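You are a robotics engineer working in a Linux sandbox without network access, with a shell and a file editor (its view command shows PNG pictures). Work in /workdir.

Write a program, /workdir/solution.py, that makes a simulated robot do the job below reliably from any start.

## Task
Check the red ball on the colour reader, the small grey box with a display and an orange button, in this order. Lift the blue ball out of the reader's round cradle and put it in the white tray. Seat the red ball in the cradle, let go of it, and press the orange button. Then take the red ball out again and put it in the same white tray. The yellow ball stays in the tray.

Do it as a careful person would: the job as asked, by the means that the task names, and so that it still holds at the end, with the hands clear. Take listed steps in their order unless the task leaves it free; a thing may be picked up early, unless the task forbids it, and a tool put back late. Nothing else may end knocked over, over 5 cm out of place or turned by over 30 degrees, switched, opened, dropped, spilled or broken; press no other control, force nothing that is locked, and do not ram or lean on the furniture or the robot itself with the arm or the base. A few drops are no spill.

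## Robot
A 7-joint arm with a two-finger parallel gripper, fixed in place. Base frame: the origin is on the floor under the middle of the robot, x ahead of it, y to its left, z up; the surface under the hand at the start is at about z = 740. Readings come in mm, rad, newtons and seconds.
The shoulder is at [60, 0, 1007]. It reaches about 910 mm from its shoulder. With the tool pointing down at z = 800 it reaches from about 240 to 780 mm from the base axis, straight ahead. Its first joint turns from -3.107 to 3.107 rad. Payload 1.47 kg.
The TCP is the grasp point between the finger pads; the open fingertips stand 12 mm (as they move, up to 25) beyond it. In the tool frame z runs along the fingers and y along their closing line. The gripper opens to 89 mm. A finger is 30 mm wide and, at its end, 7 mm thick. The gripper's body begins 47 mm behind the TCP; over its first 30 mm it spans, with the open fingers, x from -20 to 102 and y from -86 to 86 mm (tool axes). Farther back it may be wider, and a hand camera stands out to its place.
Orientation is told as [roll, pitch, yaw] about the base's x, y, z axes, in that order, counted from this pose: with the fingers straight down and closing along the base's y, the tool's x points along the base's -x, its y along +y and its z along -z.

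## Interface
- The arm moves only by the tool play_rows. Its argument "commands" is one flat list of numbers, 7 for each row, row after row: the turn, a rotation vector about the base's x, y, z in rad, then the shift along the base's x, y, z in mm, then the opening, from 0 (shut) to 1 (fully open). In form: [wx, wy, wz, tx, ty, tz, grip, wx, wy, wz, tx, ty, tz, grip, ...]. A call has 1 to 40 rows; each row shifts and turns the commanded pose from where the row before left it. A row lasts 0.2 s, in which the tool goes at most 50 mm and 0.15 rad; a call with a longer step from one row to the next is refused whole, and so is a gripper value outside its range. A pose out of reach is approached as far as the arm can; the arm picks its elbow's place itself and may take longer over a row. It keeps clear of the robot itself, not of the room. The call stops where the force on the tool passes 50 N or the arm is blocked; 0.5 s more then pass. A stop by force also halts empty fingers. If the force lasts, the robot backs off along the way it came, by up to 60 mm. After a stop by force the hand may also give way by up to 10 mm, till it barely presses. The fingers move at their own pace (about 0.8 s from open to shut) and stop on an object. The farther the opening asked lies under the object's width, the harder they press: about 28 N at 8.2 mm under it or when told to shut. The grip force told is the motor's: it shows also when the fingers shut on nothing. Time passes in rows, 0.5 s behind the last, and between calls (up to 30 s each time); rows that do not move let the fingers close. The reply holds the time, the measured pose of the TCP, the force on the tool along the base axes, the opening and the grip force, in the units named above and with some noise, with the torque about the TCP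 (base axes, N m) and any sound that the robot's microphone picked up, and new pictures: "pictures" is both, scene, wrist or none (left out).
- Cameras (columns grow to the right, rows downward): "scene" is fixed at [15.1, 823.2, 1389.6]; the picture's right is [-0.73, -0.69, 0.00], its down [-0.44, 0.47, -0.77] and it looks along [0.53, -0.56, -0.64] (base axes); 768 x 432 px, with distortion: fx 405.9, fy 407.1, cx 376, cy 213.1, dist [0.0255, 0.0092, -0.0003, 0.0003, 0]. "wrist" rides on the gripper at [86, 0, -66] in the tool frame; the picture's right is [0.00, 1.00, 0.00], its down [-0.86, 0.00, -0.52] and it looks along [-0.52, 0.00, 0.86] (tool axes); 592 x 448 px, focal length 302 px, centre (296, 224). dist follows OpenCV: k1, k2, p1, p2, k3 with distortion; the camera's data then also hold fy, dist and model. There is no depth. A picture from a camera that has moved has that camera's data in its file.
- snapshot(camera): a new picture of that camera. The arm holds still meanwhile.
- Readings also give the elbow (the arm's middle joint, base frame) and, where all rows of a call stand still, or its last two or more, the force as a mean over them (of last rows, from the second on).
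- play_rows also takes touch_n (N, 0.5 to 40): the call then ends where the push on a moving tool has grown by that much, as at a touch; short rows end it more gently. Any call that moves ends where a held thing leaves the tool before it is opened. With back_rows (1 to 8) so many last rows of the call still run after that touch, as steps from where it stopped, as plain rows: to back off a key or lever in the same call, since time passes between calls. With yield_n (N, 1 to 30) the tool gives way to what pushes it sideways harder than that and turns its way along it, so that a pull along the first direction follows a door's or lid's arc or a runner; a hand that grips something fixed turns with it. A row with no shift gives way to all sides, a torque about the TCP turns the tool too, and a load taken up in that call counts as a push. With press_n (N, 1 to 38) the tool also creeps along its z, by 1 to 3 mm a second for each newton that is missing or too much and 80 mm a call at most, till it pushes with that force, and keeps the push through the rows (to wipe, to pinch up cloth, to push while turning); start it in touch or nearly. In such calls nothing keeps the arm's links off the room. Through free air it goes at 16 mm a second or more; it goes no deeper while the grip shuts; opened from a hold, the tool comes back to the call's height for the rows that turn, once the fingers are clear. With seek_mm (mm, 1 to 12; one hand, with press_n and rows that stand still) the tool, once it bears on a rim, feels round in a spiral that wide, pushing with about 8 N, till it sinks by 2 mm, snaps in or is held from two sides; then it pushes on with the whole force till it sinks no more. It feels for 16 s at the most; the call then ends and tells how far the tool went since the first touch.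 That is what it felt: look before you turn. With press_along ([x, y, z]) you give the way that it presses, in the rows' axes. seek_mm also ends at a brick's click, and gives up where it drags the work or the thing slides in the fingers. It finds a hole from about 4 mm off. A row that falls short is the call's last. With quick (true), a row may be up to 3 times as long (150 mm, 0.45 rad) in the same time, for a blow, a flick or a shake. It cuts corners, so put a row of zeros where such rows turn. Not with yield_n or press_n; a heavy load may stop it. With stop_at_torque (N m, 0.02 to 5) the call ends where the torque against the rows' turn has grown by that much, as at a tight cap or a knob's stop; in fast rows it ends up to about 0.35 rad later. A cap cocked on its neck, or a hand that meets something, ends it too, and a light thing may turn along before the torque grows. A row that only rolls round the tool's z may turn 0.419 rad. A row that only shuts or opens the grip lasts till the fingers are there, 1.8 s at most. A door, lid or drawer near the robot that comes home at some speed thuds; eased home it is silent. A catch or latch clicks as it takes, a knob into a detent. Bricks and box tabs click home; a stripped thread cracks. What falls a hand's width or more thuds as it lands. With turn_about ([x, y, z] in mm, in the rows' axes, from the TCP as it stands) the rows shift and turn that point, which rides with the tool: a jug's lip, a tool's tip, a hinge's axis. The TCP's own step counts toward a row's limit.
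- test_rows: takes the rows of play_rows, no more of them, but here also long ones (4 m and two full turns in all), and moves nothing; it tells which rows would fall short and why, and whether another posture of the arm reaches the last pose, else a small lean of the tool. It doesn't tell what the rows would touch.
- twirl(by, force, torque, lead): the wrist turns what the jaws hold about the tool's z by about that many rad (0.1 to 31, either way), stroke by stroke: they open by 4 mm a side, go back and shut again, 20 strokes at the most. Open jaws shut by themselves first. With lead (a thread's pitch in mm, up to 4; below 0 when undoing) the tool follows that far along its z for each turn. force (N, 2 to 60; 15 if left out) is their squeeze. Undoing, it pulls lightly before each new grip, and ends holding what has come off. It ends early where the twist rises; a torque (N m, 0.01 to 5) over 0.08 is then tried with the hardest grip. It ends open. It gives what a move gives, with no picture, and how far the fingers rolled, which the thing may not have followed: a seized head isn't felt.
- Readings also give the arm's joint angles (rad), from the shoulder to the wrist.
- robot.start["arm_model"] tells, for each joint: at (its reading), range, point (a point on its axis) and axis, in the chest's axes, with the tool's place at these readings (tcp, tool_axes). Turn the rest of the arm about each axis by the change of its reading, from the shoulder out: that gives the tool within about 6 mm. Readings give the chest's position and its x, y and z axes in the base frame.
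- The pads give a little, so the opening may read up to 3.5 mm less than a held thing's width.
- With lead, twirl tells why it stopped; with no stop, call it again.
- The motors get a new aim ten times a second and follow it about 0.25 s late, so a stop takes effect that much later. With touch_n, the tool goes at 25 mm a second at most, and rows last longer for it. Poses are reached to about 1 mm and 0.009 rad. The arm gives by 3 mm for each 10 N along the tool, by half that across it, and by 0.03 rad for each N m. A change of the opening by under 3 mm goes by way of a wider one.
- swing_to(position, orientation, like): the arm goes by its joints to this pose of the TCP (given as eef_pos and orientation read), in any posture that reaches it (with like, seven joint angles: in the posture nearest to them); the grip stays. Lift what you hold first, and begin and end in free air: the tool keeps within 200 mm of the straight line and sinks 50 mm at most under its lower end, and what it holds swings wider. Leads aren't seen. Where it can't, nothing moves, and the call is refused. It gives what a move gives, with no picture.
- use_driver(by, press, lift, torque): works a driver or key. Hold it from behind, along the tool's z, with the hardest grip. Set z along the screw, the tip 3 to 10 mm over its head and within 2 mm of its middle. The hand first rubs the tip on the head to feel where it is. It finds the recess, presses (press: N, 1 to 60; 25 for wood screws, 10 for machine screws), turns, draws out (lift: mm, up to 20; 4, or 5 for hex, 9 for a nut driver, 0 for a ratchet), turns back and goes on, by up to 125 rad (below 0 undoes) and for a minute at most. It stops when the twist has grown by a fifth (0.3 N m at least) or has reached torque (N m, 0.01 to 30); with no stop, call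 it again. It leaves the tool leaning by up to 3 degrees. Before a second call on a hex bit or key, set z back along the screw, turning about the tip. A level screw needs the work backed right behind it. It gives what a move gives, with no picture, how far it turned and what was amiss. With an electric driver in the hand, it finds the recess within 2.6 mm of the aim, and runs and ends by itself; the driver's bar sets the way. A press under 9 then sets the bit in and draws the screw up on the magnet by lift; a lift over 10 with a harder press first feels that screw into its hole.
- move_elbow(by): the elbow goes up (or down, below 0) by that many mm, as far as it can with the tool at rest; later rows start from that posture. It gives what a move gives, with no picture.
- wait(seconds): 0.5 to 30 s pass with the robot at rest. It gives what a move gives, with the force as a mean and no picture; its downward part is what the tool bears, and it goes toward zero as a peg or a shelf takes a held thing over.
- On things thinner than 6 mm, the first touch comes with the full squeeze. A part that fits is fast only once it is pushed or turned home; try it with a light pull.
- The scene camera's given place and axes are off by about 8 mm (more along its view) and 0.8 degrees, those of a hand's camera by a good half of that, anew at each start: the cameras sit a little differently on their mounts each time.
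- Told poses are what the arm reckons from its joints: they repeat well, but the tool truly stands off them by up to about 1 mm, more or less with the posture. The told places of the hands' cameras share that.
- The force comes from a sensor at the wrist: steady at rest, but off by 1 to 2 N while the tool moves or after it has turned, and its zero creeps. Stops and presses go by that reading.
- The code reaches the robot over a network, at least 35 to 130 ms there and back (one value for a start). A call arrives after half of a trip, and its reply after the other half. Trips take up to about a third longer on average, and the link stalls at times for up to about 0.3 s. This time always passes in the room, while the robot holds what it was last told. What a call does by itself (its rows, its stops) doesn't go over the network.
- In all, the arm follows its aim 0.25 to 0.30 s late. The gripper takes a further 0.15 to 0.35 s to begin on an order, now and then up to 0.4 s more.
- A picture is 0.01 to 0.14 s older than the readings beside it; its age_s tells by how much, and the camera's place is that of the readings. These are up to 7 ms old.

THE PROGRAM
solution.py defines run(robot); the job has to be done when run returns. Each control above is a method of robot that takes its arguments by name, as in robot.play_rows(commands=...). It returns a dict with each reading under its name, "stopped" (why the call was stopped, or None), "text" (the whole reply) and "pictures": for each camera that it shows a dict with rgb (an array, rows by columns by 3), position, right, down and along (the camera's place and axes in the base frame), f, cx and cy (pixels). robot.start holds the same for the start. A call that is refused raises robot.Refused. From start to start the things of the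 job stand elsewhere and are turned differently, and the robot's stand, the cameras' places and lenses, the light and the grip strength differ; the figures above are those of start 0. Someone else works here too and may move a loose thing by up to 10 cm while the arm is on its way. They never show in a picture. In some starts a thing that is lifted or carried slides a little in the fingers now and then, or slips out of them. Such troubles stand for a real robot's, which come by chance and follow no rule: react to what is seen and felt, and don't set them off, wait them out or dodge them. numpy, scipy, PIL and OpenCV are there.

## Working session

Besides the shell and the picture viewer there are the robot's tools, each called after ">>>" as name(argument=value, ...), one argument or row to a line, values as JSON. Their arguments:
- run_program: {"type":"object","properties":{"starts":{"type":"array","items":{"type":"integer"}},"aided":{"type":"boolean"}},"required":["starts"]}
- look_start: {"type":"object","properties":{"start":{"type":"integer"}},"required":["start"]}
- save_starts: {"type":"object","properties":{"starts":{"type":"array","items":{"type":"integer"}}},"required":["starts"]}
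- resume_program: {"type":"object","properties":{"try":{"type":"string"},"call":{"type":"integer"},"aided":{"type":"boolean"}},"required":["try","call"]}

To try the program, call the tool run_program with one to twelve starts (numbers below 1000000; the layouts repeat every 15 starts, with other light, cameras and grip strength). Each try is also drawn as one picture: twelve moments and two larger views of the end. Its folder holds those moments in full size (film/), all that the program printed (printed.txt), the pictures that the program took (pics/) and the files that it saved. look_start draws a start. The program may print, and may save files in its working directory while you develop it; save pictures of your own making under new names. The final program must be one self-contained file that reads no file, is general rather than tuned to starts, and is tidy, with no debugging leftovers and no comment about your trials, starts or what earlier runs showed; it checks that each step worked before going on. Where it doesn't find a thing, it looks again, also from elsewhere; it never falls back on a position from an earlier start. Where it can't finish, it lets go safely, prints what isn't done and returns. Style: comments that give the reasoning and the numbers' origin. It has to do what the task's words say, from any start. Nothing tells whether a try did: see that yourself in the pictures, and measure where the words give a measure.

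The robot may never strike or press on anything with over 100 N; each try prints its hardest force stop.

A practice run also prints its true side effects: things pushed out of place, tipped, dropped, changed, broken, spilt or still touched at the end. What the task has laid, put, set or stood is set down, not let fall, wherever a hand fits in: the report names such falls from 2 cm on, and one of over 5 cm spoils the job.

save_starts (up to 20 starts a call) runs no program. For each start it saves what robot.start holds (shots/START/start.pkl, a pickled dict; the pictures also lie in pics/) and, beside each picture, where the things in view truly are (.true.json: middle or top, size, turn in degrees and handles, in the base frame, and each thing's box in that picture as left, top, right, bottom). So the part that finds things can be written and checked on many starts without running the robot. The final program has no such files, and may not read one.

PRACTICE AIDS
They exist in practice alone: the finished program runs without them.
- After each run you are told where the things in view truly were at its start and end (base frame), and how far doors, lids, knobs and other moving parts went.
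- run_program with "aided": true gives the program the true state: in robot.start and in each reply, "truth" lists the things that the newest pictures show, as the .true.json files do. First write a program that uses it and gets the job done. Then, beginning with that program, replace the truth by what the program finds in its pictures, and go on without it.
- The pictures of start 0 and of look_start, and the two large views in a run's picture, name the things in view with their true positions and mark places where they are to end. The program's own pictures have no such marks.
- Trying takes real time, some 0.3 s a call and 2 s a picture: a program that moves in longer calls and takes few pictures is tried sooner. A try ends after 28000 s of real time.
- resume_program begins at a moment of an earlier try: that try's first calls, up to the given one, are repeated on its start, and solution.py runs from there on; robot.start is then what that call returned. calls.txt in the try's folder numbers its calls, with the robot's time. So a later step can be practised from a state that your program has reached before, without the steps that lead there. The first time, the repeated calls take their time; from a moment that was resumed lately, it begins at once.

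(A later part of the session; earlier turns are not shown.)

```bash
cd /workdir; cut -c1-250 runs/004_start0/log.txt | sed "s/stopped in row/SIR/;s/: the force on the tool changed by as much a*//;s/, /,/g;s/'//g"; echo; grep -E "^(overtray|low|touch|open|up)" runs/004_start3/log.txt | head -5| sed "s/, /,/g;s/'//g"
```

```text
start 0.0 [413.7,207.0,1032.1] err [0. 0. 0.] F [0.0,0.0,0.0] gap 88.8 0.1   {blul: [551,297,788],baly: [416,586,743],redl: [699,178,766],cole: [551,297,762],yell: [445,524,770]}
cal0 2.0 [517.4,275.9,980.4] err [ 0.6 -0.4  0.4] F [0.1,0.0,-0.5] gap 88.8 0.0   {blul: [551,297,788],baly: [416,586,743],redl: [699,178,766],cole: [551,297,762],yell: [445,524,770]}
cal1 5.7 [516.1,276.0,980.5] err [-0.7 -0.3  0.5] F [-1.1,2.0,-1.5] gap 88.8 0.1   {blul: [551,297,788],baly: [416,586,743],redl: [699,178,766],cole: [551,297,762],yell: [445,524,770]}
tray 9.2 [415.9,586.8,958.7] err [-0.1  0.8 -1.3] F [-2.1,3.3,-2.1] gap 88.8 0.1   {blul: [551,297,788],baly: [416,586,757],redl: [699,178,766],cole: [551,297,762],yell: [445,524,770]}
overblue 12.7 [551.5,296.7,889.8] err [ 0.5 -0.3 -0.2] F [-1.8,3.1,-2.4] gap 76.0 0.1   {blul: [551,297,788],baly: [416,586,743],redl: [699,178,766],cole: [551,297,762],yell: [445,524,770]}
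atblue 14.7 [550.5,296.3,799.9] err [-0.5 -0.7  0.9] F [-2.1,3.4,-2.3] gap 76.0 0.1   {blul: [551,297,788],baly: [416,586,743],redl: [699,178,766],cole: [551,297,762],yell: [445,524,770]}
shut 16.9 [550.4,296.2,800.2] err [-0.6 -0.8  1.2] F [-1.9,3.2,-1.8] gap 51.6 28.0   {blul: [552,297,788],baly: [416,586,743],redl: [699,178,766],cole: [551,297,762],yell: [445,524,770]}
lift 18.5 [551.4,296.7,859.1] err [ 0.4 -0.3 -0.9] F [-1.8,2.8,-2.4] gap 51.6 28.1   {blul: [553,298,847],baly: [416,586,743],redl: [699,178,766],cole: [551,297,762],yell: [445,524,770]}
overtray 23.3 [405.5,647.3,860.9] err [0.3 0.2 0.9] F [-2.3,3.7,-2.0] gap 51.6 27.9   {blul: [408,649,849],baly: [416,586,757],yell: [445,524,770]}
low 25.0 [405.2,647.7,800.3] err [-0.   0.6  0.3] F [-2.2,3.4,-2.3] gap 51.6 27.9   
touch 27.6 [405.2,648.3,785.4] err [-0.   1.2 20.4] F [-0.6,-0.3,0.3] gap 51.6 27.3 SIR 10  
open 29.0 [405.2,646.9,785.4] err [-0.  -0.2 20.4] F [0.2,0.1,-0.2] gap 68.0 0.2   {blul: [407,657,770],baly: [415,589,757],yell: [445,526,770]}
up 30.9 [405.2,646.9,899.6] err [-0.  -0.2 -0.4] F [-0.3,-0.3,-0.2] gap 68.0 0.0   {blul: [407,657,770],baly: [415,589,757],yell: [445,526,770]}
empty 34.7 [551.0,297.2,880.5] err [0.  0.2 0.5] F [0.0,-0.4,0.0] gap 44.0 0.1   {blul: [407,657,770],baly: [415,589,757],redl: [699,178,766],cole: [551,297,762],yell: [445,526,770]}
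 36.1 [551.1,296.9,807.9] err [ 0.1 -0.1 -0.1] F [0.1,0.0,-0.2] gap 44.0 0.0   
ring44 40.4 [551.1,297.4,796.2] err [ 0.1  0.4 11.2] F [-0.3,0.1,0.7] gap 44.0 0.1 SIR 18  
 41.8 [550.9,296.1,859.6] err [-0.1 -0.9 -0.4] F [-0.1,0.2,0.4] gap 44.0 0.1   
 43.4 [621.1,228.3,860.1] err [0.1 1.3 0.1] F [-0.1,0.7,0.5] gap 44.0 0.0   
 47.5 [621.2,226.0,860.8] err [ 0.2 -1.   0.8] F [1.1,-1.7,1.2] gap 0.0 22.4   
 49.1 [621.0,227.3,774.4] err [ 0.   0.3 -0.6] F [0.8,-1.7,1.6] gap 0.0 22.6   
desk0 53.0 [621.4,228.0,764.7] err [ 0.4  1.  14.7] F [-0.2,-0.2,0.2] gap 0.0 22.6 SIR 16  
 54.2 [621.2,227.1,775.1] err [0.2 0.1 0.1] F [-0.3,0.2,0.4] gap 44.0 0.1   
desk44 58.5 [621.2,226.9,764.1] err [ 0.2 -0.1 14.1] F [0.4,0.1,0.3] gap 44.0 0.0 SIR 18  
 59.7 [620.9,226.9,774.7] err [-0.1 -0.1 -0.3] F [0.2,-0.2,-0.2] gap 52.0 0.2   
desk52 64.2 [620.8,227.0,762.8] err [-0.2  0.  12.8] F [-0.1,-0.4,0.3] gap 52.0 0.1 SIR 19  
 65.3 [620.6,226.9,775.6] err [-0.4 -0.1  0.6] F [-0.3,-0.1,0.3] gap 70.0 0.0   
desk70 70.8 [621.0,227.0,758.9] err [0.  0.  8.9] F [-0.2,0.3,0.3] gap 70.0 0.1 SIR 24  
 72.7 [620.8,226.5,880.5] err [-0.2 -0.5  0.5] F [-0.4,-0.5,-0.5] gap 70.0 0.0   
overred 77.7 [699.8,177.6,899.6] err [ 0.8 -0.4 -0.4] F [-1.4,2.3,-1.7] gap 70.0 0.0   {blul: [407,657,770],baly: [415,589,743],redl: [699,178,766],cole: [551,297,762]}
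overred2 81.1 [698.3,177.3,849.5] err [-0.7 -0.7 -0.5] F [-0.5,0.7,-1.2] gap 72.4 0.0   {blul: [407,657,770],baly: [415,589,743],redl: [699,178,766],cole: [551,297,762]}
atred 82.9 [699.0,178.4,777.4] err [0.  0.4 0.4] F [-1.1,1.2,-0.7] gap 72.0 0.1   {blul: [407,657,770],baly: [415,589,743],redl: [699,178,766],cole: [551,297,762]}
shut 84.9 [698.9,178.5,777.2] err [-0.1  0.5  0.2] F [-0.9,1.2,-0.5] gap 51.6 28.7   
lift 86.9 [698.9,177.8,860.5] err [-0.1 -0.2  0.5] F [-0.6,1.4,-1.2] gap 51.6 27.7   {blul: [407,657,770],baly: [415,589,743],redl: [699,177,849],cole: [551,297,762]}
overcradle 89.8 [550.7,296.6,859.1] err [-0.3 -0.4 -0.9] F [-0.8,2.0,-1.6] gap 51.6 28.1   {blul: [407,657,770],baly: [415,589,743],redl: [550,296,848],cole: [551,297,762],yell: [445,526,770]}
 91.0 [551.4,297.9,860.4] err [0.4 0.9 0.4] F [-1.0,2.0,-1.8] gap 51.6 27.3   
low 92.4 [550.4,296.0,814.5] err [-0.6 -1.  -0.5] F [-1.3,2.0,-1.6] gap 51.6 27.7   
touch 94.8 [551.4,297.0,799.3] err [ 0.4  0.  14.3] F [0.0,0.2,0.7] gap 51.6 27.7 SIR 9  
open 96.4 [551.4,297.0,799.3] err [ 0.4  0.  14.3] F [0.4,-0.1,0.3] gap 72.0 0.1   {blul: [407,657,770],baly: [415,589,743],redl: [551,297,788],cole: [551,297,762],yell: [445,526,770]}
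up 98.0 [550.5,296.9,889.5] err [-0.5 -0.1 -0.5] F [-0.3,0.4,0.3] gap 72.0 0.0   {blul: [407,657,770],baly: [415,589,743],redl: [551,297,788],cole: [551,297,762],yell: [445,526,770]}
overbutton 100.0 [526.5,228.6,859.9] err [-0.5  0.6 -0.1] F [0.0,-0.2,0.3] gap 0.0 22.3   {blul: [407,657,770],baly: [415,589,743],redl: [551,297,788],cole: [551,297,762]}
low 101.6 [527.9,227.6,803.4] err [ 0.9 -0.4  0.4] F [0.1,0.3,0.1] gap 0.0 22.8   {blul: [407,657,770],baly: [415,589,743],redl: [551,297,788],cole: [551,297,762],yell: [445,526,770]}
press 105.0 [527.5,227.9,788.8] err [ 0.5 -0.1  8.8] F [-0.2,0.0,1.6] gap 0.0 22.2 SIR 14 click {blul: [407,657,770],baly: [415,589,743],redl: [551,297,788],cole: [552,297,7
up 106.4 [526.0,227.4,859.9] err [-1.  -0.6 -0.1] F [-0.1,-0.1,-0.1] gap 0.0 23.0   {blul: [407,657,770],baly: [415,589,743],redl: [551,297,788],cole: [552,297,762],yell: [445,526,770]}
after 107.9 [551.2,297.3,889.8] err [ 0.2  0.3 -0.2] F [0.2,0.0,0.1] gap 76.0 0.1   {blul: [407,657,770],baly: [415,589,757],redl: [551,297,788],cole: [552,297,762],yell: [445,526,770]}
atred 110.0 [551.2,298.2,798.6] err [ 0.2  1.2 -0.4] F [0.3,0.1,0.0] gap 76.0 0.1   
shut 112.1 [551.0,297.8,798.7] err [ 0.   0.8 -0.3] F [-0.1,-0.3,-0.1] gap 51.6 28.1   
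lift 113.7 [551.0,296.6,860.0] err [ 0.  -0.4  0. ] F [0.1,-0.4,0.0] gap 51.6 28.0   {blul: [407,657,770],baly: [415,589,757],redl: [551,296,849],cole: [552,297,762],yell: [445,526,770]}
overtray 118.0 [415.5,589.2,859.7] err [ 0.5  0.2 -0.3] F [0.4,0.1,-0.6] gap 51.6 27.7   {blul: [407,657,770],baly: [415,589,757],redl: [416,589,849],cole: [552,297,762],yell: [445,526,770]}
low 119.6 [415.4,589.6,800.7] err [0.4 0.6 0.7] F [0.2,0.3,0.1] gap 51.6 27.8   
touch 122.5 [415.1,589.3,780.7] err [ 0.1  0.3 15.7] F [0.0,0.1,0.3] gap 51.6 28.0 SIR 11  
open 123.9 [415.1,589.3,780.7] err [ 0.1  0.3 15.7] F [0.2,-0.2,-0.1] gap 68.0 0.1   {blul: [405,664,770],baly: [416,589,757],redl: [415,589,770],cole: [552,297,762],yell: [453,520,770]}
up 125.7 [415.7,588.8,899.4] err [ 0.7 -0.2 -0.6] F [0.3,-0.1,-0.5] gap 68.0 0.1   {blul: [405,664,770],baly: [416,589,757],redl: [415,589,770],cole: [552,297,762],yell: [453,520,770]}
end 129.2 [551.3,297.2,950.7] err [0.3 0.2 0.7] F [0.2,-0.4,-0.2] gap 68.0 0.1   {blul: [405,664,770],baly: [416,589,743],redl: [415,589,770],cole: [552,297,762],yell: [453,520,770]}

overtray 23.1 [491.0,566.7,860.0] err [-0.1  0.5  0. ] F [0.4,-0.2,-0.6] gap 51.5 28.1   {blul: [491,568,849],baly: [463,511,757],redl: [663,213,766],cole: [516,333,762],yell: [449,444,770]}
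low 24.7 [491.0,566.2,799.3] err [-0.1 -0.  -0.7] F [0.4,-0.6,-0.6] gap 51.5 28.0   
touch 27.4 [491.2,566.4,781.0] err [ 0.1  0.2 16. ] F [-0.1,0.2,0.3] gap 51.5 27.5 stopped in row 10: the force on the tool changed by as much   
open 28.9 [491.1,566.3,780.8] err [-0.   0.1 15.8] F [-0.6,-0.3,0.0] gap 68.1 0.0   {blul: [493,571,770],baly: [467,519,757],redl: [663,213,766],cole: [516,333,762],yell: [451,448,770]}
up 30.7 [490.8,566.6,899.8] err [-0.3  0.4 -0.2] F [0.0,0.0,-0.2] gap 68.1 0.1   {blul: [493,571,770],baly: [467,519,757],redl: [663,213,766],cole: [516,333,762],yell: [451,448,770]}
```

```bash
cd /workdir; cat > z.py <<'E'
import pickle,json,sys,numpy as np,cv2
L=pickle.load(open('runs/004_start3/log.pkl','rb'))
tags=[t for t,o in L]
sel=[i for i,t in enumerate(tags) if t in('overtray','open','overcradle','overbutton','press','after')]+[tags.index('up')]
ims=[]
for i in sorted(sel)[:9]:
    im=L[i][1]['pictures']['wrist']['rgb'].copy();cv2.putText(im,tags[i],(5,20),0,.7,(0,255,0),2);ims.append(im)
im=np.vstack([np.hstack(ims[k:k+3]) for k in (0,3,6)])
cv2.imwrite('pics/z.png',cv2.resize(im[...,::-1],None,fx=.8,fy=.8,interpolation=cv2.INTER_AREA))
E
python3 z.py
```

```text
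(no output)
```

View /workdir/pics/z.png

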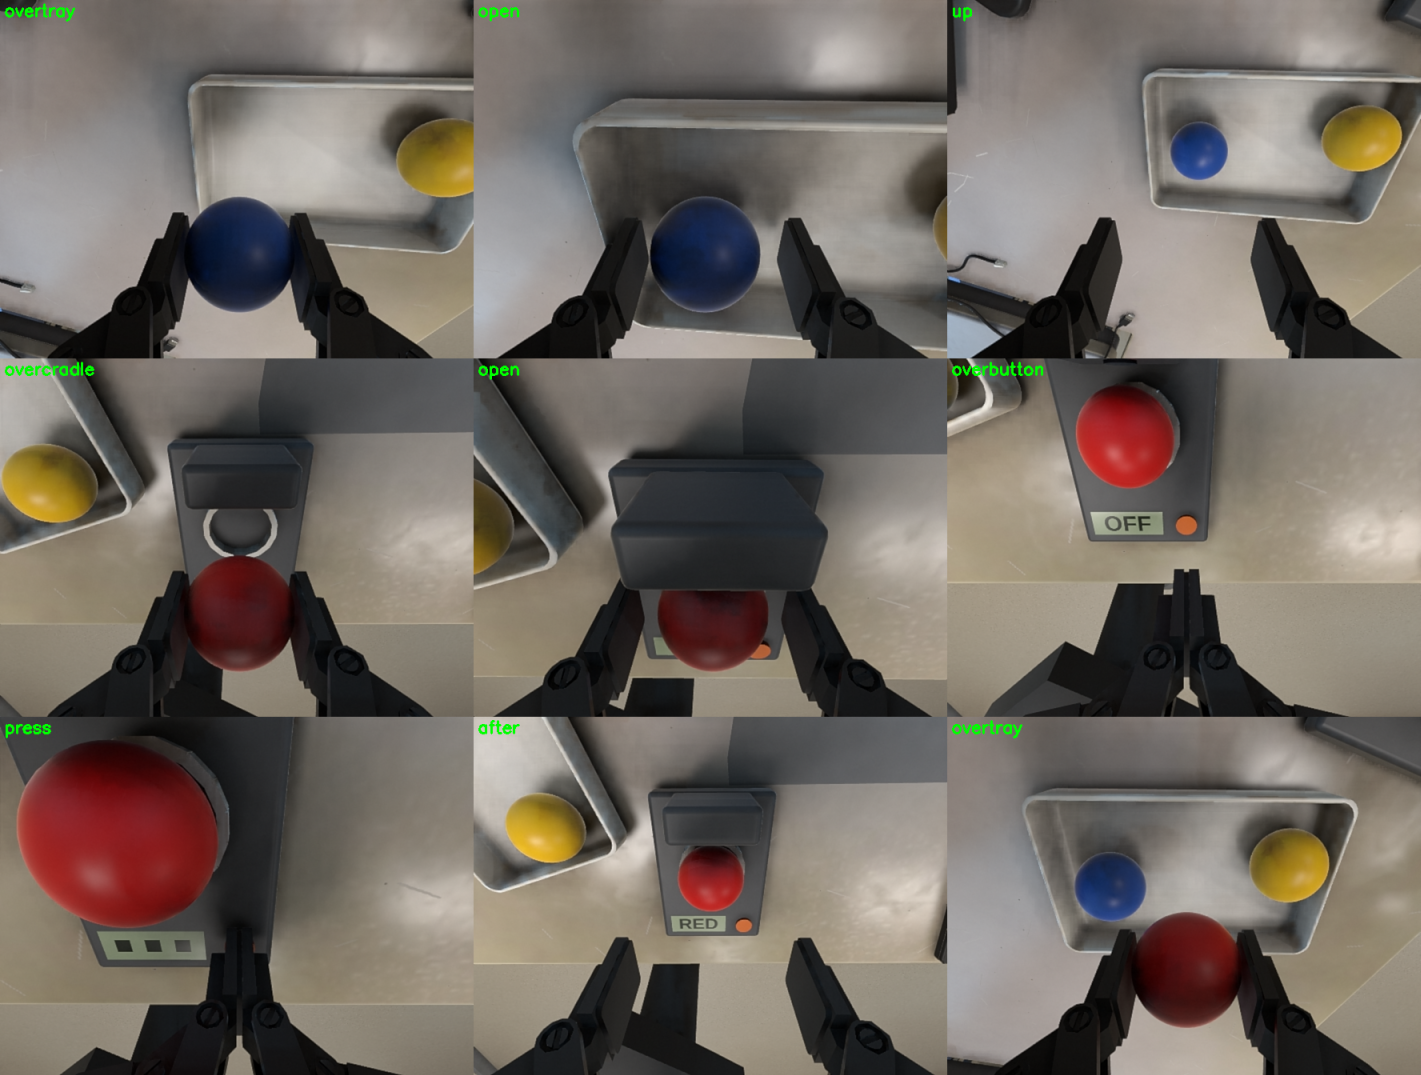

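>>> save_starts(
  starts=[20,21,22,23,24,25,26,27,28,29,30,31,32,33,34,35,36,37,38,39],
)

```text
shots/20: start.pkl, pics/000_scene.true.json, pics/000_wrist.true.json
shots/21: start.pkl, pics/000_scene.true.json, pics/000_wrist.true.json
shots/22: start.pkl, pics/000_scene.true.json, pics/000_wrist.true.json
shots/23: start.pkl, pics/000_scene.true.json, pics/000_wrist.true.json
shots/24: start.pkl, pics/000_scene.true.json, pics/000_wrist.true.json
shots/25: start.pkl, pics/000_scene.true.json, pics/000_wrist.true.json
shots/26: start.pkl, pics/000_scene.true.json, pics/000_wrist.true.json
shots/27: start.pkl, pics/000_scene.true.json, pics/000_wrist.true.json
shots/28: start.pkl, pics/000_scene.true.json, pics/000_wrist.true.json
shots/29: start.pkl, pics/000_scene.true.json, pics/000_wrist.true.json
shots/30: start.pkl, pics/000_scene.true.json, pics/000_wrist.true.json
shots/31: start.pkl, pics/000_scene.true.json, pics/000_wrist.true.json
shots/32: start.pkl, pics/000_scene.true.json, pics/000_wrist.true.json
shots/33: start.pkl, pics/000_scene.true.json, pics/000_wrist.true.json
shots/34: start.pkl, pics/000_scene.true.json, pics/000_wrist.true.json
shots/35: start.pkl, pics/000_scene.true.json, pics/000_wrist.true.json
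shots/36: start.pkl, pics/000_scene.true.json, pics/000_wrist.true.json
shots/37: start.pkl, pics/000_scene.true.json, pics/000_wrist.true.json
shots/38: start.pkl, pics/000_scene.true.json, pics/000_wrist.true.json
shots/39: start.pkl, pics/000_scene.true.json, pics/000_wrist.true.json
```

>>> save_starts(
  starts=[40,41,42,43,44,45,46,47,48,49,50,51,52,53,54,55,56,57,58,59],
)

```text
shots/40: start.pkl, pics/000_scene.true.json, pics/000_wrist.true.json
shots/41: start.pkl, pics/000_scene.true.json, pics/000_wrist.true.json
shots/42: start.pkl, pics/000_scene.true.json, pics/000_wrist.true.json
shots/43: start.pkl, pics/000_scene.true.json, pics/000_wrist.true.json
shots/44: start.pkl, pics/000_scene.true.json, pics/000_wrist.true.json
shots/45: start.pkl, pics/000_scene.true.json, pics/000_wrist.true.json
shots/46: start.pkl, pics/000_scene.true.json, pics/000_wrist.true.json
shots/47: start.pkl, pics/000_scene.true.json, pics/000_wrist.true.json
shots/48: start.pkl, pics/000_scene.true.json, pics/000_wrist.true.json
shots/49: start.pkl, pics/000_scene.true.json, pics/000_wrist.true.json
shots/50: start.pkl, pics/000_scene.true.json, pics/000_wrist.true.json
shots/51: start.pkl, pics/000_scene.true.json, pics/000_wrist.true.json
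shots/52: start.pkl, pics/000_scene.true.json, pics/000_wrist.true.json
shots/53: start.pkl, pics/000_scene.true.json, pics/000_wrist.true.json
shots/54: start.pkl, pics/000_scene.true.json, pics/000_wrist.true.json
shots/55: start.pkl, pics/000_scene.true.json, pics/000_wrist.true.json
shots/56: start.pkl, pics/000_scene.true.json, pics/000_wrist.true.json
shots/57: start.pkl, pics/000_scene.true.json, pics/000_wrist.true.json
shots/58: start.pkl, pics/000_scene.true.json, pics/000_wrist.true.json
shots/59: start.pkl, pics/000_scene.true.json, pics/000_wrist.true.json
```

```bash
cd /workdir; cp solution.py aided_v1.py; cat > col.py <<'E'
import pickle,json,glob,numpy as np,cv2
S={}
def add(n,rgb,b,k=.25):
    cx,cy=(b[0]+b[2])/2,(b[1]+b[3])/2;w,h=b[2]-b[0],b[3]-b[1]
    if not .75<w/max(h,1)<1.33 or w<6: return
    p=rgb[int(cy-k*h):int(cy+k*h)+1,int(cx-k*w):int(cx+k*w)+1]
    hsv=cv2.cvtColor(p.astype(np.float32)/255,cv2.COLOR_RGB2HSV).reshape(-1,3);hsv[:,0]=(hsv[:,0]+60)%360-60
    S.setdefault(n,[]).append(np.median(hsv,0))
N=('red ball','blue ball','yellow ball','read button')
for i in range(60):
    s=pickle.load(open(f'shots/{i}/start.pkl','rb'))
    for c in('scene','wrist'):
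        p=s['pictures'][c]
        for t in json.load(open(f'shots/{i}/pics/000_{c}.true.json'))['things']:
            if t['name'] in N and 'box' in t: add(t['name'],p['rgb'],t['box'],.2)
            if t['name']=='colour reader cradle':
                for n,(lx,ly,z) in dict(edge=(-90,-110,740),top=(-40,-25,762),disp=(-38,-66,762),tape=(130,85,740),desk=(110,10,740),kb=(330,-40,760)).items():
                    P=np.array([t['top'][0]+.707*(lx+ly),t['top'][1]+.707*(ly-lx),z]);d=P-p['position'];z=d@p['along']
                    u=p['cx']+p['f']*(d@p['right'])/z;v=p['cy']+p['f']*(d@p['down'])/z
                    if c=='wrist' and 10<u<580 and 10<v<(270 if abs(u-296)>90 else 420): add(n,p['rgb'],[u-5,v-5,u+5,v+5])
for f in glob.glob('runs/004*/log.pkl'):
    for tag,o in pickle.load(open(f,'rb')):
        if tag in('lift','overtray','overcradle'):
            add('held',o['pictures']['wrist']['rgb'],[250,270,350,370])
H=np.array(S.pop('held'));S['heldblue']=H[H[:,0]>100];S['heldred']=H[H[:,0]<100]
np.set_printoptions(precision=2,suppress=True)
for n,v in S.items(): print(n,len(v),*np.percentile(np.array(v),[0,5,50,95,100],axis=0).T)
E
python3 col.py; cat > z.py <<'E'
import pickle,numpy as np,cv2
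ims=[]
for s in (0,3,11,17):
    L=pickle.load(open(f'runs/004_start{s}/log.pkl','rb'));tags=[t for t,o in L]
    i=tags.index('press')
    g=lambda i:L[i][1]['pictures']['wrist']['rgb']
    ims.append(np.hstack([g(tags.index('tray')),g(tags.index('overtray')),g(tags.index('overred2')),g(i+1)]))
cv2.imwrite('pics/z.png',cv2.resize(np.vstack(ims[2:])[...,::-1],None,fx=.7,fy=.7,interpolation=cv2.INTER_AREA))
E
python3 z.py
```

```text
blue ball 114 [219.77 220.27 221.96 223.26 223.9 ] [0.64 0.66 0.72 0.76 0.79] [0.4  0.47 0.55 0.71 0.85]
red ball 113 [-4.47 -1.45  0.    1.77  2.22] [0.61 0.73 0.8  0.84 0.86] [0.48 0.54 0.67 0.84 0.99]
yellow ball 63 [39.63 41.81 44.39 49.14 65.89] [0.62 0.73 0.82 0.87 0.88] [0.6  0.62 0.73 0.9  1.  ]
edge 53 [ 27.91  31.06  36.92  48.16 128.57] [0.05 0.11 0.23 0.32 0.33] [0.42 0.47 0.57 0.69 0.82]
top 53 [-60.   -28.75 217.09 240.   251.  ] [0.02 0.03 0.09 0.2  0.28] [0.15 0.21 0.26 0.35 0.4 ]
disp 53 [ 54.46  58.46  97.7  212.33 240.  ] [0.04 0.08 0.14 0.21 0.23] [0.17 0.27 0.56 0.66 0.7 ]
tape 43 [-45.    -6.75 210.   239.14 270.  ] [0.02 0.02 0.07 0.21 0.3 ] [0.33 0.33 0.4  0.52 0.58]
desk 50 [  0.    21.38  32.62 205.5  265.  ] [0.01 0.02 0.12 0.22 0.23] [0.42 0.48 0.58 0.71 0.78]
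read button 109 [18.03 19.48 21.89 24.44 30.  ] [0.55 0.62 0.78 0.86 0.9 ] [0.6  0.64 0.75 0.92 1.  ]
kb 23 [  0.     0.    60.   234.88 240.  ] [0.02 0.04 0.09 0.19 0.2 ] [0.05 0.06 0.12 0.16 0.16]
heldblue 8 [220.8  220.93 222.52 224.32 224.44] [0.62 0.62 0.68 0.75 0.76] [0.23 0.24 0.28 0.65 0.72]
heldred 16 [-3.53 -3.48 -0.99  0.21  0.82] [0.6  0.61 0.71 0.78 0.79] [0.26 0.27 0.34 0.63 0.64]
```

View /workdir/pics/z.png

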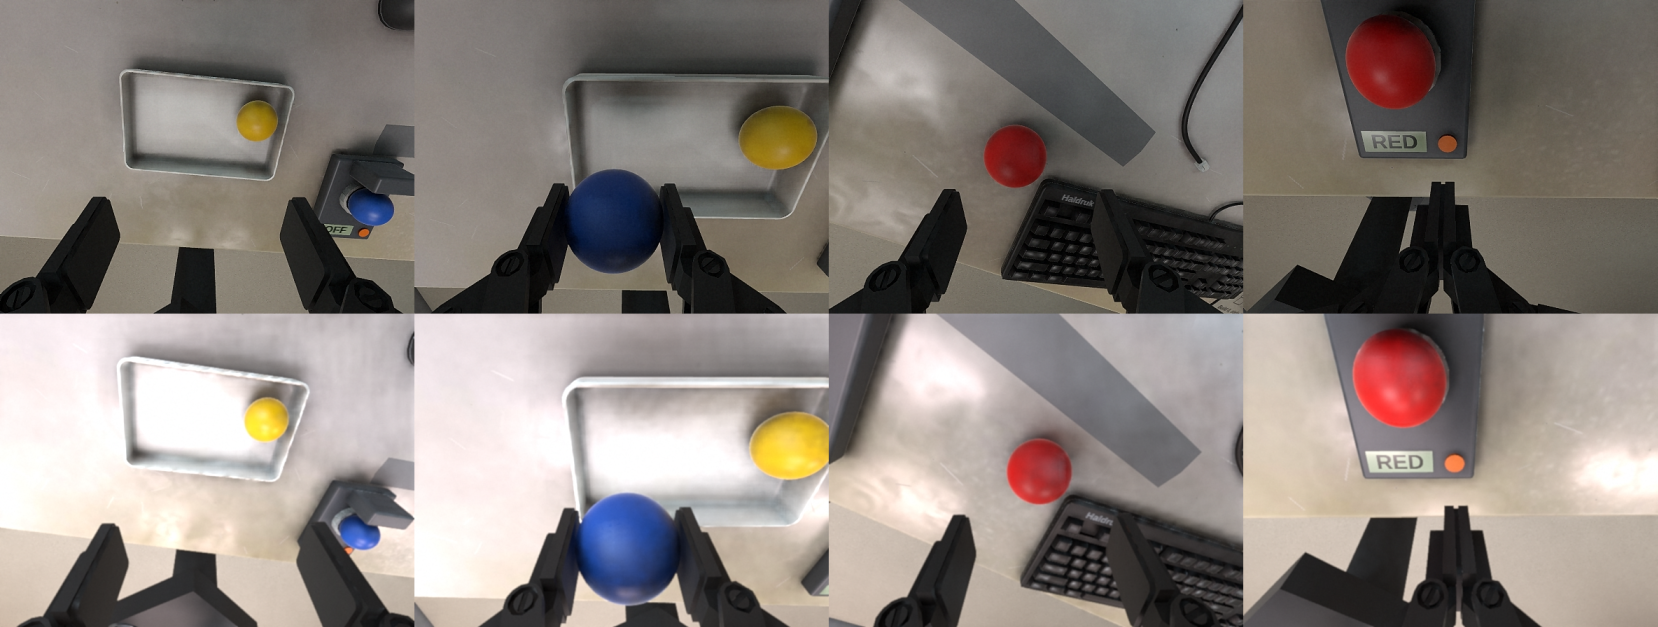

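```bash
cd /workdir; mkdir -p src; cat > src/a_head.py <<'E'
"""Check the red ball on the colour reader.

Order of work: blue ball from the cradle to the tray, red ball into the cradle,
press the button, red ball from the cradle to the tray.

The scene camera gives the first rough places.  The wrist camera is calibrated
on the balls and then measures each thing again just before the hand acts on it,
since loose things may be moved meanwhile.  Every step is checked by sight or
touch and is repeated from a fresh look if it did not work.

Units are mm, rad and newtons, in the base frame unless a comment says otherwise.
"""
from collections import namedtuple

import cv2
import numpy as np
from scipy import ndimage, optimize
from scipy.spatial.transform import Rotation

# The things.  The desk's height is given with the task; the sizes are those of
# the parts, and the heights count from the desk.
DESK = 740.0
BALL_R = 26.0
TRAY_INNER = np.array([99.0, 59.0])    # half sizes of the floor
TRAY_RIM = np.array([103.0, 63.0])     # half sizes of the rim's middle line
TRAY_OUTER = np.array([105.0, 65.0])
RIM_Z = DESK + 35
RING_R, RING_Z = 25.5, DESK + 32       # middle line of the cradle ring's top
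PANEL_Z = DESK + 22                    # top face of the reader
BUTTON_R, BUTTON_Z = 8.5, DESK + 26
# Height of a ball's middle in each place where it can rest; the tray's floor is 4 thick.
ON_DESK, IN_TRAY, IN_CRADLE = DESK + BALL_R, DESK + 4 + BALL_R, PANEL_Z + BALL_R
# The reader's own frame: origin in the cradle, y from the display towards the
# sensor tower.  Boxes are (middle, half sizes).
BUTTON_AT = np.array([32.0, -66.0])
DISPLAY = (np.array([-15.0, -66.0]), np.array([27.0, 11.0]))
READER_BODY = (np.array([0.0, -12.5]), np.array([50.0, 72.5]))
READER_TOWER = (np.array([0.0, 47.0]), np.array([30.0, 12.0]))

# Hue and its tolerance in degrees.  The paints are over 0.55 saturated in any
# light and the desk under 0.35, so the threshold lies between.
HUES = {"red": (0, 11), "orange": (22, 9), "yellow": (48, 15), "blue": (222, 14)}
MIN_SATURATION = 0.47
BALLS = ("blue", "red", "yellow")


class Trouble(Exception):
    """A step did not work; the message says what was seen or felt."""


def wrap(angle):
    return (angle + np.pi) % (2 * np.pi) - np.pi


def unit(v):
    return v / np.linalg.norm(v, axis=-1, keepdims=True)


def heading(angle):
    return np.stack([np.cos(angle), np.sin(angle)], axis=-1)


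def at_height(xy, z):
    xy = np.asarray(xy, float)[..., :2]
    return np.concatenate([xy, np.full(xy.shape[:-1] + (1,), z)], axis=-1)


def apart(a, b):
    """Distance as seen from above."""
    return np.linalg.norm(np.asarray(a)[..., :2] - np.asarray(b)[..., :2], axis=-1)


def grid(xs, ys):
    return np.stack(np.meshgrid(xs, ys), axis=-1)


def box_distance(points, middle, half):
    """Signed distance from a rectangle, below zero inside it."""
    over = np.abs(points - middle) - half
    return np.linalg.norm(np.maximum(over, 0), axis=-1) + np.minimum(over.max(axis=-1), 0)


class Frame(namedtuple("Frame", "xy yaw")):
    """Place and turn of a thing that stands on the desk."""

    def axes(self):
        return heading(np.array([self.yaw, self.yaw + np.pi / 2]))

    def to_base(self, local):
        return self.xy + np.asarray(local) @ self.axes()

    def to_local(self, points):
        return (np.asarray(points)[..., :2] - self.xy) @ self.axes().T


def tip_length(gap):
    """How far the fingertips stand beyond the TCP: 25 shut, 23 on a ball, 12 open."""
    return np.interp(gap, [0, 44, 52, 70, 89], [25, 24, 23, 19, 12])


E
cat > src/b_vision.py <<'E'
# ---------------------------------------------------------------- seeing

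class View:
    """A picture and its camera.  `fix` is the mount's error: a turn and a shift in camera axes."""

    def __init__(self, picture, fix):
        self.picture = picture
        self.rgb = picture["rgb"]
        told = np.array([picture["right"], picture["down"], picture["along"]], float).T
        self.axes = told @ Rotation.from_rotvec(fix[:3]).as_matrix()
        self.origin = np.asarray(picture["position"], float) + told @ fix[3:]
        self.focal = np.array([picture["f"], picture.get("fy", picture["f"])], float)
        self.centre = np.array([picture["cx"], picture["cy"]], float)
        # The tangential terms move a pixel by under 0.3, so only k1, k2 and k3 count.
        self.radial = np.asarray(picture.get("dist", np.zeros(5)), float)[[0, 1, 4]]
        self.unhidden = np.ones(self.rgb.shape[:2], np.uint8)

    def _stretch(self, xy):
        r2 = np.minimum((xy ** 2).sum(axis=-1, keepdims=True), 2.0)
        return 1 + r2 * (self.radial[0] + r2 * (self.radial[1] + r2 * self.radial[2]))

    def project(self, points):
        local = (points - self.origin) @ self.axes
        xy = local[..., :2] / np.maximum(local[..., 2:], 1e-3)
        return xy * self._stretch(xy) * self.focal + self.centre

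    def rays(self, pixels):
        xy = seen = (np.asarray(pixels, float) - self.centre) / self.focal
        for _ in range(6):
            xy = seen / self._stretch(xy)
        return unit(at_height(xy, 1.0)) @ self.axes.T

    def hit(self, rays, z):
        """Where rays meet the level plane at height z."""
        return self.origin + rays * (z - self.origin[2]) / np.minimum(rays[..., 2:], -1e-3)

    def sample(self, image, points):
        """Values of a one-channel image at points in space; NaN outside the picture."""
        pixels = self.project(points)
        return ndimage.map_coordinates(image, [pixels[..., 1], pixels[..., 0]],
                                       order=1, cval=np.nan)

    def hide(self, points):
        """Mark the convex hull of these points as covered by the hand."""
        pixels = np.clip(self.project(points), -5000, 5000).astype(np.int32)
        cv2.fillConvexPoly(self.unhidden, cv2.convexHull(pixels), 0)

    def smooth(self):
        return cv2.GaussianBlur(self.rgb.astype(np.float32) / 255, (0, 0), 0.8)

    def brightness(self):
        """Log brightness, so that differences don't depend on the light; NaN where hidden."""
        return np.where(self.unhidden, np.log(self.smooth().mean(axis=2) + 0.03), np.nan)

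    def blobs(self, colour, min_area):
        """Outlines of the patches of one paint, largest first."""
        hue, saturation, value = cv2.split(cv2.cvtColor(self.smooth(), cv2.COLOR_RGB2HSV))
        middle, tolerance = HUES[colour]
        mask = ((np.abs((hue - middle + 180) % 360 - 180) < tolerance)
                & (saturation > MIN_SATURATION) & (value > 0.08)).astype(np.uint8)
        mask = cv2.morphologyEx(mask, cv2.MORPH_OPEN, np.ones((3, 3), np.uint8))
        outlines, _ = cv2.findContours(mask, cv2.RETR_EXTERNAL, cv2.CHAIN_APPROX_NONE)
        outlines = [o[:, 0] for o in outlines if cv2.contourArea(o) >= min_area]
        return sorted(outlines, key=cv2.contourArea, reverse=True)[:8]

    def inside(self, pixels):
        height, width = self.rgb.shape[:2]
        return ((pixels > 1) & (pixels < [width - 2, height - 2])).all(axis=-1)


def cone_rays(axis, half_angles, count):
    """Rays on cones round an axis, shaped (count, len(half_angles), 3)."""
    side = unit(np.cross(axis, np.eye(3)[np.argmin(np.abs(axis))]))
    outward = heading(np.arange(count) * 2 * np.pi / count) @ [side, np.cross(axis, side)]
    half_angles = np.asarray(half_angles)[:, None]
    return np.cos(half_angles) * axis + np.sin(half_angles) * outward[:, None]


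def fit_cone(rays, tolerance):
    """Axis, half angle and inliers of the cone that most rays lie on.

    A ball's outline is an exact cone of rays wherever it is in the picture.  Random
    triples vote, so that the edges of whatever hides part of it are left out.
    """
    a, b, c = rays[np.random.default_rng(0).integers(len(rays), size=(3, 200))]
    axes = unit(np.cross(b - a, c - a) + 1e-12 * a)
    axes *= np.sign((axes * a).sum(axis=1, keepdims=True))
    angles = np.arccos(np.clip((axes * a).sum(axis=1), -1, 1))
    votes = np.abs(np.arccos(np.clip(rays @ axes.T, -1, 1)) - angles) < tolerance
    inliers = votes[:, votes.sum(axis=0).argmax()]
    normal = np.linalg.lstsq(rays[inliers], np.ones(inliers.sum()), rcond=None)[0]
    return unit(normal), np.arccos(min(1 / np.linalg.norm(normal), 1 - 1e-9)), inliers


def spheres(view, colour):
    """Middles of all ball-like patches of a colour, ranged by their apparent size."""
    pixel = 1 / view.focal[0]
    paint = cv2.cvtColor(np.float32([[[HUES[colour][0], 1, 1]]]), cv2.COLOR_HSV2RGB)[0, 0]
    chroma = view.smooth() @ (paint - paint.mean())
    found = []
    for outline in view.blobs(colour, 40):
        outline = outline[view.inside(outline)]
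        if len(outline) < 15:
            continue
        axis, angle, _ = fit_cone(view.rays(outline), 1.2 * pixel)
        # The threshold's outline shifts with the light; the steepest fall of colour does not.
        radii = angle + pixel * np.arange(-4, 4.01, 0.25)
        fan = cone_rays(axis, radii, 72)
        fall = np.nan_to_num(-np.gradient(view.sample(chroma, view.origin + fan), axis=1))
        fall = ndimage.gaussian_filter1d(fall, 2, axis=1)
        edge = fall.argmax(axis=1)
        sharp = (fall.max(axis=1) > 0.2 * fall.max()) & (edge > 1) & (edge < len(radii) - 2)
        if sharp.sum() < 24:
            continue
        axis, angle, inliers = fit_cone(fan[sharp, edge[sharp]], max(0.6 * pixel, 0.015 * angle))
        if inliers.sum() >= 24:  # a third of the outline fixes a circle well enough
            found.append(view.origin + axis * BALL_R / np.sin(angle))
    return found


def find_ball(view, colour):
    """Middle of the ball of this colour that lies on or just over the desk, or None."""
    for middle in spheres(view, colour):
        # Range by size is good to half a pixel of radius, so its error grows with the square.
        distance = np.linalg.norm(middle - view.origin)
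        slack = 12 + distance ** 2 / (BALL_R * view.focal[0])
        if ON_DESK - slack < middle[2] < IN_CRADLE + slack and apart(middle, (0, 0)) < 1100:
            return middle
    return None


def on_level(view, middle, z):
    """Slide a sighting along its ray to a known height, which beats ranging by size."""
    return view.hit(unit(middle - view.origin), z)


def find_button(view):
    """Middle of the orange disc of the button's size on a dark panel, or None."""
    value = view.smooth().max(axis=2)
    for outline in view.blobs("orange", 6):
        # Half a pixel is added all round, as the outline runs through its pixels' middles.
        widened = outline + 0.5 * unit(outline - outline.mean(axis=0) + 1e-6)
        edge = view.hit(view.rays(widened), BUTTON_Z - 1)[:, :2].astype(np.float32)
        sides = cv2.minAreaRect(edge)[1]
        if not view.inside(outline).all() or min(sides) < 1.4 * BUTTON_R or max(sides) > 3 * BUTTON_R:
            continue
        moments = cv2.moments(edge)
        middle = at_height(np.array([moments["m10"], moments["m01"]]) / moments["m00"], BUTTON_Z - 1)
        around = middle + at_height(1.7 * BUTTON_R * heading(np.arange(0, 6.2, 0.4)), 0)
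        if np.mean(view.sample(value, around) < 0.7 * view.sample(value, middle[None])) > 0.6:
            return middle
    return None


def find_ring(view, candidates):
    """The candidate place at which the empty cradle shows as a light ring on dark, or None."""
    brightness = view.brightness()
    spokes = heading(np.arange(48) * 2 * np.pi / 48)
    inner, top, outer = (view.sample(brightness, at_height(candidates[:, None] + r * spokes, RING_Z))
                         for r in (RING_R - 4, RING_R, RING_R + 4))
    score = np.nan_to_num(np.tanh(np.minimum(top - inner, top - outer) / 0.5)).mean(axis=1)
    return (candidates[score.argmax()], score.max()) if score.max() > 0.0 else None


def reader_frame(cradle, button):
    to_button = button[:2] - cradle[:2]
    yaw = np.arctan2(to_button[1], to_button[0]) - np.arctan2(BUTTON_AT[1], BUTTON_AT[0])
    return Frame(cradle[:2], wrap(yaw))


def rim_samples(spacing):
    """Points on the rim's four straight sides and their outward normals, in the tray's frame."""
    points, normals = [], []
    for normal in np.array([[1, 0], [-1, 0], [0, 1], [0, -1]]):
        along = np.abs(normal[::-1])
        half = TRAY_RIM @ along - 12  # the corners are rounded
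        for s in np.linspace(-half, half, int(2 * half / spacing) + 1):
            points.append(normal * TRAY_RIM + s * along)
            normals.append(normal)
    return np.array(points), np.array(normals)


def rim_evidence(view, brightness, places, yaw, spacing):
    """For trays at these places, how rim-like each rim sample looks, from -1 to 1; NaN if unseen.

    The rim is a light line with the shaded wall on one side and the desk on the other.
    The lesser step counts most; the greater one still tells where glare whitens the desk.
    """
    points, normals = rim_samples(spacing)
    turned = Frame(np.zeros(2), yaw).to_base
    inner, top, outer = (view.sample(brightness, at_height(places[:, None] + turned(points + d * normals), RIM_Z))
                         for d in (-4, 0, 4))
    lesser, greater = top - np.maximum(inner, outer), top - np.minimum(inner, outer)
    return 0.6 * np.tanh(np.maximum(lesser, -0.03) / 0.08) + 0.4 * np.tanh(np.maximum(greater, 0) / 0.2)


def find_tray(view, ball):
    """Pose of the tray round a ball that lies in it, or None."""
    brightness = view.brightness()

    def best(candidates, spacing):
        scored = []
        for places, yaw in candidates:
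            score = np.nan_to_num(rim_evidence(view, brightness, places, yaw, spacing), nan=0.1).mean(axis=1)
            scored.append((score.max(), Frame(places[score.argmax()], yaw)))
        return max(scored, key=lambda entry: entry[0])[1]

    # First every pose that keeps the ball within the walls, then finely round the best.
    x, y = TRAY_INNER - BALL_R + 6
    offsets = grid(np.arange(-x, x + 1, 3), np.arange(-y, y + 1, 3)).reshape(-1, 2)
    tray = best([(Frame(ball[:2], yaw).to_base(offsets), yaw) for yaw in np.arange(0, np.pi, 0.04)], 14)
    offsets = grid(np.arange(-4, 4.1, 0.5), np.arange(-4, 4.1, 0.5)).reshape(-1, 2)
    tray = best([(tray.xy + offsets, tray.yaw + turn) for turn in np.arange(-0.05, 0.051, 0.005)], 5)

    # Three sides must show, or the tray could slide along those that do.
    evidence = rim_evidence(view, brightness, tray.xy[None], tray.yaw, 5)[0]
    normals = rim_samples(5)[1]
    sides = [evidence[(normals == n).all(axis=1) & ~np.isnan(evidence)] for n in np.unique(normals, axis=0)]
    return tray, [(len(s), round(float(s.mean()), 2) if len(s) else 0) for s in sides]


Sighting = namedtuple("Sighting", "camera picture thing height local")


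def calibrate(sightings):
    """Mount errors of both cameras from sightings of things of known height.

    A mount's error turns with the wrist while the things stay put, so pictures from
    several wrist angles tell them apart.  The loss is robust: a thing that was moved
    between two pictures hardly counts.
    """
    cameras, things = ("wrist", "scene"), sorted({s.thing for s in sightings})
    # The stated errors: 0.8 degrees and 8 mm for the scene camera, a good half for the wrist's.
    spread = np.repeat([0.009, 5.0, 0.014, 8.0], 3)
    first = {}
    for s in sightings:
        view = View(s.picture, np.zeros(6))
        first[s.thing] = view.hit(unit(view.axes @ s.local), s.height)[:2]

    def residuals(x):
        fixes = dict(zip(cameras, (x[:12] * spread).reshape(2, 6)))
        places = dict(zip(things, x[12:].reshape(-1, 2)))
        out = [x[:12]]
        for s in sightings:
            view = View(s.picture, fixes[s.camera])
            local = (at_height(places[s.thing], s.height) - view.origin) @ view.axes
            out.append((unit(local) - unit(s.local)) * view.focal[0] / 0.7)  # good to 0.7 pixel
        return np.concatenate(out)

    x = np.concatenate([np.zeros(12)] + [first[thing] for thing in things])
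    for scale in (6.0, 2.0):
        x = optimize.least_squares(residuals, x, loss="cauchy", f_scale=scale, max_nfev=15).x
    return dict(zip(cameras, (x[:12] * spread).reshape(2, 6)))


E
cat src/a_head.py src/b_vision.py > vis.py; cat > t1.py <<'E'
import pickle,glob,time,sys
from vis import *
np.set_printoptions(precision=1,suppress=True,linewidth=200)
H=dict(blue=IN_CRADLE,red=ON_DESK,yellow=IN_TRAY)
def hand(v,o):
    R=Rotation.from_euler('xyz',o['orientation']).as_matrix()@np.diag([-1,1,-1]);g=o['finger_gap'];t=tip_length(g)
    for s in(-1,1):
        P=np.array([(x,s*y,z) for x in(-19,19) for y,z in((g/2-3,t+3),(g/2+13,t+3),(g/2-3,-60),(g/2+50,-60))])
        v.hide(o['eef_pos']+P@R.T)
    if 50<g<53:
        c=o['eef_pos']+R@[0,0,11]-v.origin
        v.hide(v.origin+100*cone_rays(unit(c),[np.arcsin(30/np.linalg.norm(c))],24)[:,0])
if __name__=='__main__':
  for f in sorted(glob.glob('runs/004*/log.pkl')):
    L=pickle.load(open(f,'rb'));S=[];t0=time.time()
    for tag,o in L[:5]:
        for c,p in o['pictures'].items():
            v=View(p,np.zeros(6))
            for n in(*BALLS,'button'):
                m=find_button(v) if n=='button' else find_ball(v,n)
                if m is not None: S.append(Sighting(c,p,n,H.get(n,BUTTON_Z-1),(m-v.origin)@v.axes))
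    fx=calibrate(S);print(f,len(S),{k:(np.degrees(x[:3]),x[3:]) for k,x in fx.items()},round(time.time()-t0,1))
    E={}
    for tag,o in L:
        T={t['name']:t for t in o['truth']}
        for c,p in o['pictures'].items():
            v=View(p,fx[c])
            if c=='wrist': hand(v,o)
            for n in BALLS:
                t=T.get(n+' ball');ms=spheres(v,n)
                if ms and t:
                    E.setdefault((c,'free'),[]).append(ms[0]-t['centre']);E.setdefault((c,'lvl'),[]).append(on_level(v,ms[0],t['centre'][2])-t['centre'])
            b=find_button(v)
            if b is not None: E.setdefault((c,'btn'),[]).append(b-T['read button']['centre'])
            y=find_ball(v,'yellow')
            if y is not None and c=='wrist' and 'balls tray' in T:
                t0=time.time();tr,sd=find_tray(v,on_level(v,y,IN_TRAY));t=T['balls tray']
                if f[-10:-8] in('t3','17'):print('   ',tag,c,tr.xy-t['centre'][:2],round(np.degrees(wrap(2*(tr.yaw-np.radians(t['yaw'])))/2),1),sd,round(time.time()-t0,1))
            if tag in('overcradle','empty','lift','overred') and c=='wrist' and 'colour reader cradle' in T:
                cc=np.array(T['colour reader cradle']['centre'][:2]);r=find_ring(v,cc+grid(np.arange(-20,20,1.),np.arange(-20,20,1.)).reshape(-1,2))
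                if r: print('    ring',tag,r[0]-cc,round(r[1],2))
    for k,e in E.items(): e=np.array(e);print('  ',k,len(e),'med',np.median(e,0),'p80',np.percentile(abs(e),80,axis=0),'max',abs(e).max(0))
E
python3 t1.py
```

```text
runs/004_start0/log.pkl 28 {'wrist': (array([-0.3, -0.4, -0.1]), array([ 0.5,  0.3, -0.7])), 'scene': (array([ 0.4,  0.4, -0.5]), array([-2.3,  1. , -7.8]))} 0.5
    ring lift [-1.  0.] 0.42
    ring empty [-1.  0.] 0.74
    ring overred [ 1. -1.] 0.28
    ring overcradle [0. 0.] 0.43
    ring lift [-2.  0.] 0.43
   ('scene', 'free') 27 med [ 24.7 -16.2 -38.9] p80 [50.8 49.7 48.2] max [150.9 100.5 202.3]
   ('scene', 'lvl') 27 med [-0.  -0.9  0. ] p80 [0.5 1.4 0. ] max [1.3 8.2 0. ]
   ('scene', 'btn') 8 med [-1.2  1.1  1. ] p80 [1.8 1.2 1. ] max [2.2 1.3 1. ]
   ('wrist', 'free') 37 med [-0.8 -0.5 -2.6] p80 [3.4 2.3 6.2] max [21.1 20.4 20.1]
   ('wrist', 'lvl') 37 med [-0.3 -0.   0. ] p80 [0.8 0.6 0. ] max [1.2 1.5 0. ]
   ('wrist', 'btn') 11 med [-0.1 -0.1  1. ] p80 [0.5 0.2 1. ] max [0.8 0.5 1. ]
runs/004_start11/log.pkl 26 {'wrist': (array([ 0.2,  0.2, -0.1]), array([ 3.5,  1.6, -0.5])), 'scene': (array([-0.8,  0.2,  0.2]), array([ 1. ,  4.7, -2. ]))} 0.5
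    ring lift [0. 1.] 0.38
    ring overred [14. 18.] 0.0
    ring overcradle [0. 0.] 0.37
    ring lift [0. 1.] 0.38
   ('scene', 'free') 28 med [ 27.7  -7.1 -24.6] p80 [42.6 25.7 28.7] max [135.5  47.4 103.6]
   ('scene', 'lvl') 28 med [-0.4 -0.3  0. ] p80 [1.1 0.6 0. ] max [4.  4.7 0. ]
   ('scene', 'btn') 9 med [-0.8 -0.2  1. ] p80 [1.2 0.3 1. ] max [1.6 0.7 1. ]
   ('wrist', 'free') 40 med [-0.3 -0.9 -2.1] p80 [2.1 2.2 5.1] max [320.2 131.1 237.7]
   ('wrist', 'lvl') 40 med [-0.6 -0.2  0. ] p80 [0.9 0.7 0. ] max [34.2 10.   0. ]
   ('wrist', 'btn') 12 med [-0.9 -0.6  1. ] p80 [1.6 1.  1. ] max [1.8 2.6 1. ]
runs/004_start17/log.pkl 27 {'wrist': (array([0.5, 0.6, 0.4]), array([-3.3, -3.4,  4.2])), 'scene': (array([ 0.1, -0.4,  0.3]), array([-0.7, -4.1,  0.9]))} 0.4
    start wrist [-0.9 -0.3] -0.3 [(21, 0.93), (37, 0.33), (37, 0.42), (21, 0.65)] 1.3
    cal0 wrist [-1.8 -3. ] 0.5 [(21, 0.99), (0, 0), (13, 0.21), (0, 0)] 1.2
    tray wrist [1.4 1.8] -0.3 [(21, 0.96), (37, 0.84), (37, 0.64), (21, 0.52)] 1.3
    ring lift [2. 1.] 0.46
    overtray wrist [2.  2.1] -1.2 [(9, 0.56), (32, 1.0), (9, 0.73), (17, 0.63)] 1.3
    up wrist [1.2 1.3] -0.6 [(21, 0.75), (37, 0.92), (29, 0.48), (21, 0.56)] 1.2
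    ring overred [2. 0.] 0.36
    ring overcradle [2. 1.] 0.45
    ring lift [2. 1.] 0.46
    overtray wrist [3.2 2. ] -0.6 [(21, 0.94), (37, 1.0), (0, 0), (21, 0.98)] 1.5
    open wrist [ 16.5 -11. ] -0.6 [(0, 0), (26, 0.7), (16, 0.51), (4, 0.01)] 1.5
    up wrist [2.4 0.4] -0.1 [(21, 0.94), (37, 0.98), (37, 0.84), (21, 0.9)] 1.5
   ('scene', 'free') 22 med [ -8.4  28.8 -44.6] p80 [19.5 57.2 60. ] max [20.8 66.3 76.5]
   ('scene', 'lvl') 22 med [0.9 1.5 0. ] p80 [1.2 2.8 0. ] max [1.4 3.1 0. ]
   ('scene', 'btn') 7 med [ 1.5 -0.3  1. ] p80 [1.6 0.4 1. ] max [1.7 0.5 1. ]
   ('wrist', 'free') 38 med [ 1.1 -0.  -2.1] p80 [2.2 1.8 4.6] max [16.  10.3 16.2]
   ('wrist', 'lvl') 38 med [1.3 1.  0. ] p80 [1.8 1.3 0. ] max [2.3 2.1 0. ]
   ('wrist', 'btn') 10 med [1.8 0.5 1. ] p80 [2.4 0.9 1. ] max [4.8 4.  1. ]
runs/004_start3/log.pkl 26 {'wrist': (array([-0.5, -0.2, -0.2]), array([-1.1, -1.3, -4.1])), 'scene': (array([ 0.5, -0.1,  0.2]), array([ -2.3,   2. , -13.9]))} 0.5
    cal0 wrist [-0.8 -0.6] 0.0 [(21, 0.94), (37, 0.88), (14, 0.85), (21, 0.61)] 1.6
    cal1 wrist [-1.3 -1.5] 0.3 [(21, 0.98), (37, 0.86), (15, 0.92), (20, 0.73)] 1.5
    tray wrist [-1.3  0.4] 0.0 [(21, 0.97), (37, 0.99), (37, 0.75), (19, 0.98)] 1.6
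    overblue wrist [-0.5 -0.7] 0.9 [(21, 0.95), (18, 0.97), (5, 0.98), (0, 0)] 1.4
    lift wrist [-0.8 -1.2] -0.3 [(21, 0.98), (18, 0.97), (0, 0), (0, 0)] 1.5
    ring lift [ 0. -1.] 0.4
    overtray wrist [0.1 0.1] 0.3 [(3, 0.96), (30, 0.97), (9, 0.99), (15, 0.74)] 1.4
    up wrist [ 0.2 -0.1] -0.3 [(17, 0.99), (36, 0.98), (25, 0.97), (21, 0.99)] 1.5
    ring overred [ 0. -1.] 0.56
    overcradle wrist [-0.7 -0.8] 0.0 [(21, 1.0), (16, 0.98), (0, 0), (0, 0)] 1.4
    ring overcradle [-1. -1.] 0.4
    up wrist [-1.1 -1.3] 0.0 [(21, 0.96), (16, 0.99), (3, 0.99), (0, 0)] 1.3
    after wrist [-1.5 -1. ] 0.3 [(21, 0.96), (16, 0.98), (2, 0.99), (0, 0)] 1.3
    lift wrist [-54.3 -17.9] 90.0 [(16, 0.97), (0, 0), (21, 1.0), (0, 0)] 1.3
    ring lift [0. 0.] 0.41
    overtray wrist [ 0.2 -0. ] 0.0 [(21, 0.99), (37, 0.99), (0, 0), (21, 0.93)] 1.5
    up wrist [ 0.5 -0.2] 0.0 [(21, 0.98), (37, 0.99), (25, 0.97), (21, 0.85)] 1.6
    end wrist [-0.5 -1.6] -0.3 [(21, 0.8), (17, 1.0), (15, 0.99), (0, 0)] 1.5
   ('scene', 'free') 27 med [-16.5  24.8 -26.2] p80 [22.7 33.  34.6] max [36.6 47.4 49.3]
   ('scene', 'lvl') 27 med [-0.1 -0.1  0. ] p80 [0.4 0.7 0. ] max [0.9 1.4 0. ]
   ('scene', 'btn') 9 med [0.4 0.6 1. ] p80 [0.5 0.9 1. ] max [1.3 1.1 1. ]
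   ('wrist', 'free') 43 med [-1.   0.1 -2.1] p80 [2.  1.5 4.3] max [ 9.3 10.1 10.1]
   ('wrist', 'lvl') 43 med [-0.1 -0.   0. ] p80 [0.7 0.6 0. ] max [3.2 1.4 0. ]
   ('wrist', 'btn') 8 med [0.2 0.7 1. ] p80 [0.6 0.8 1. ] max [0.6 0.8 1. ]
```

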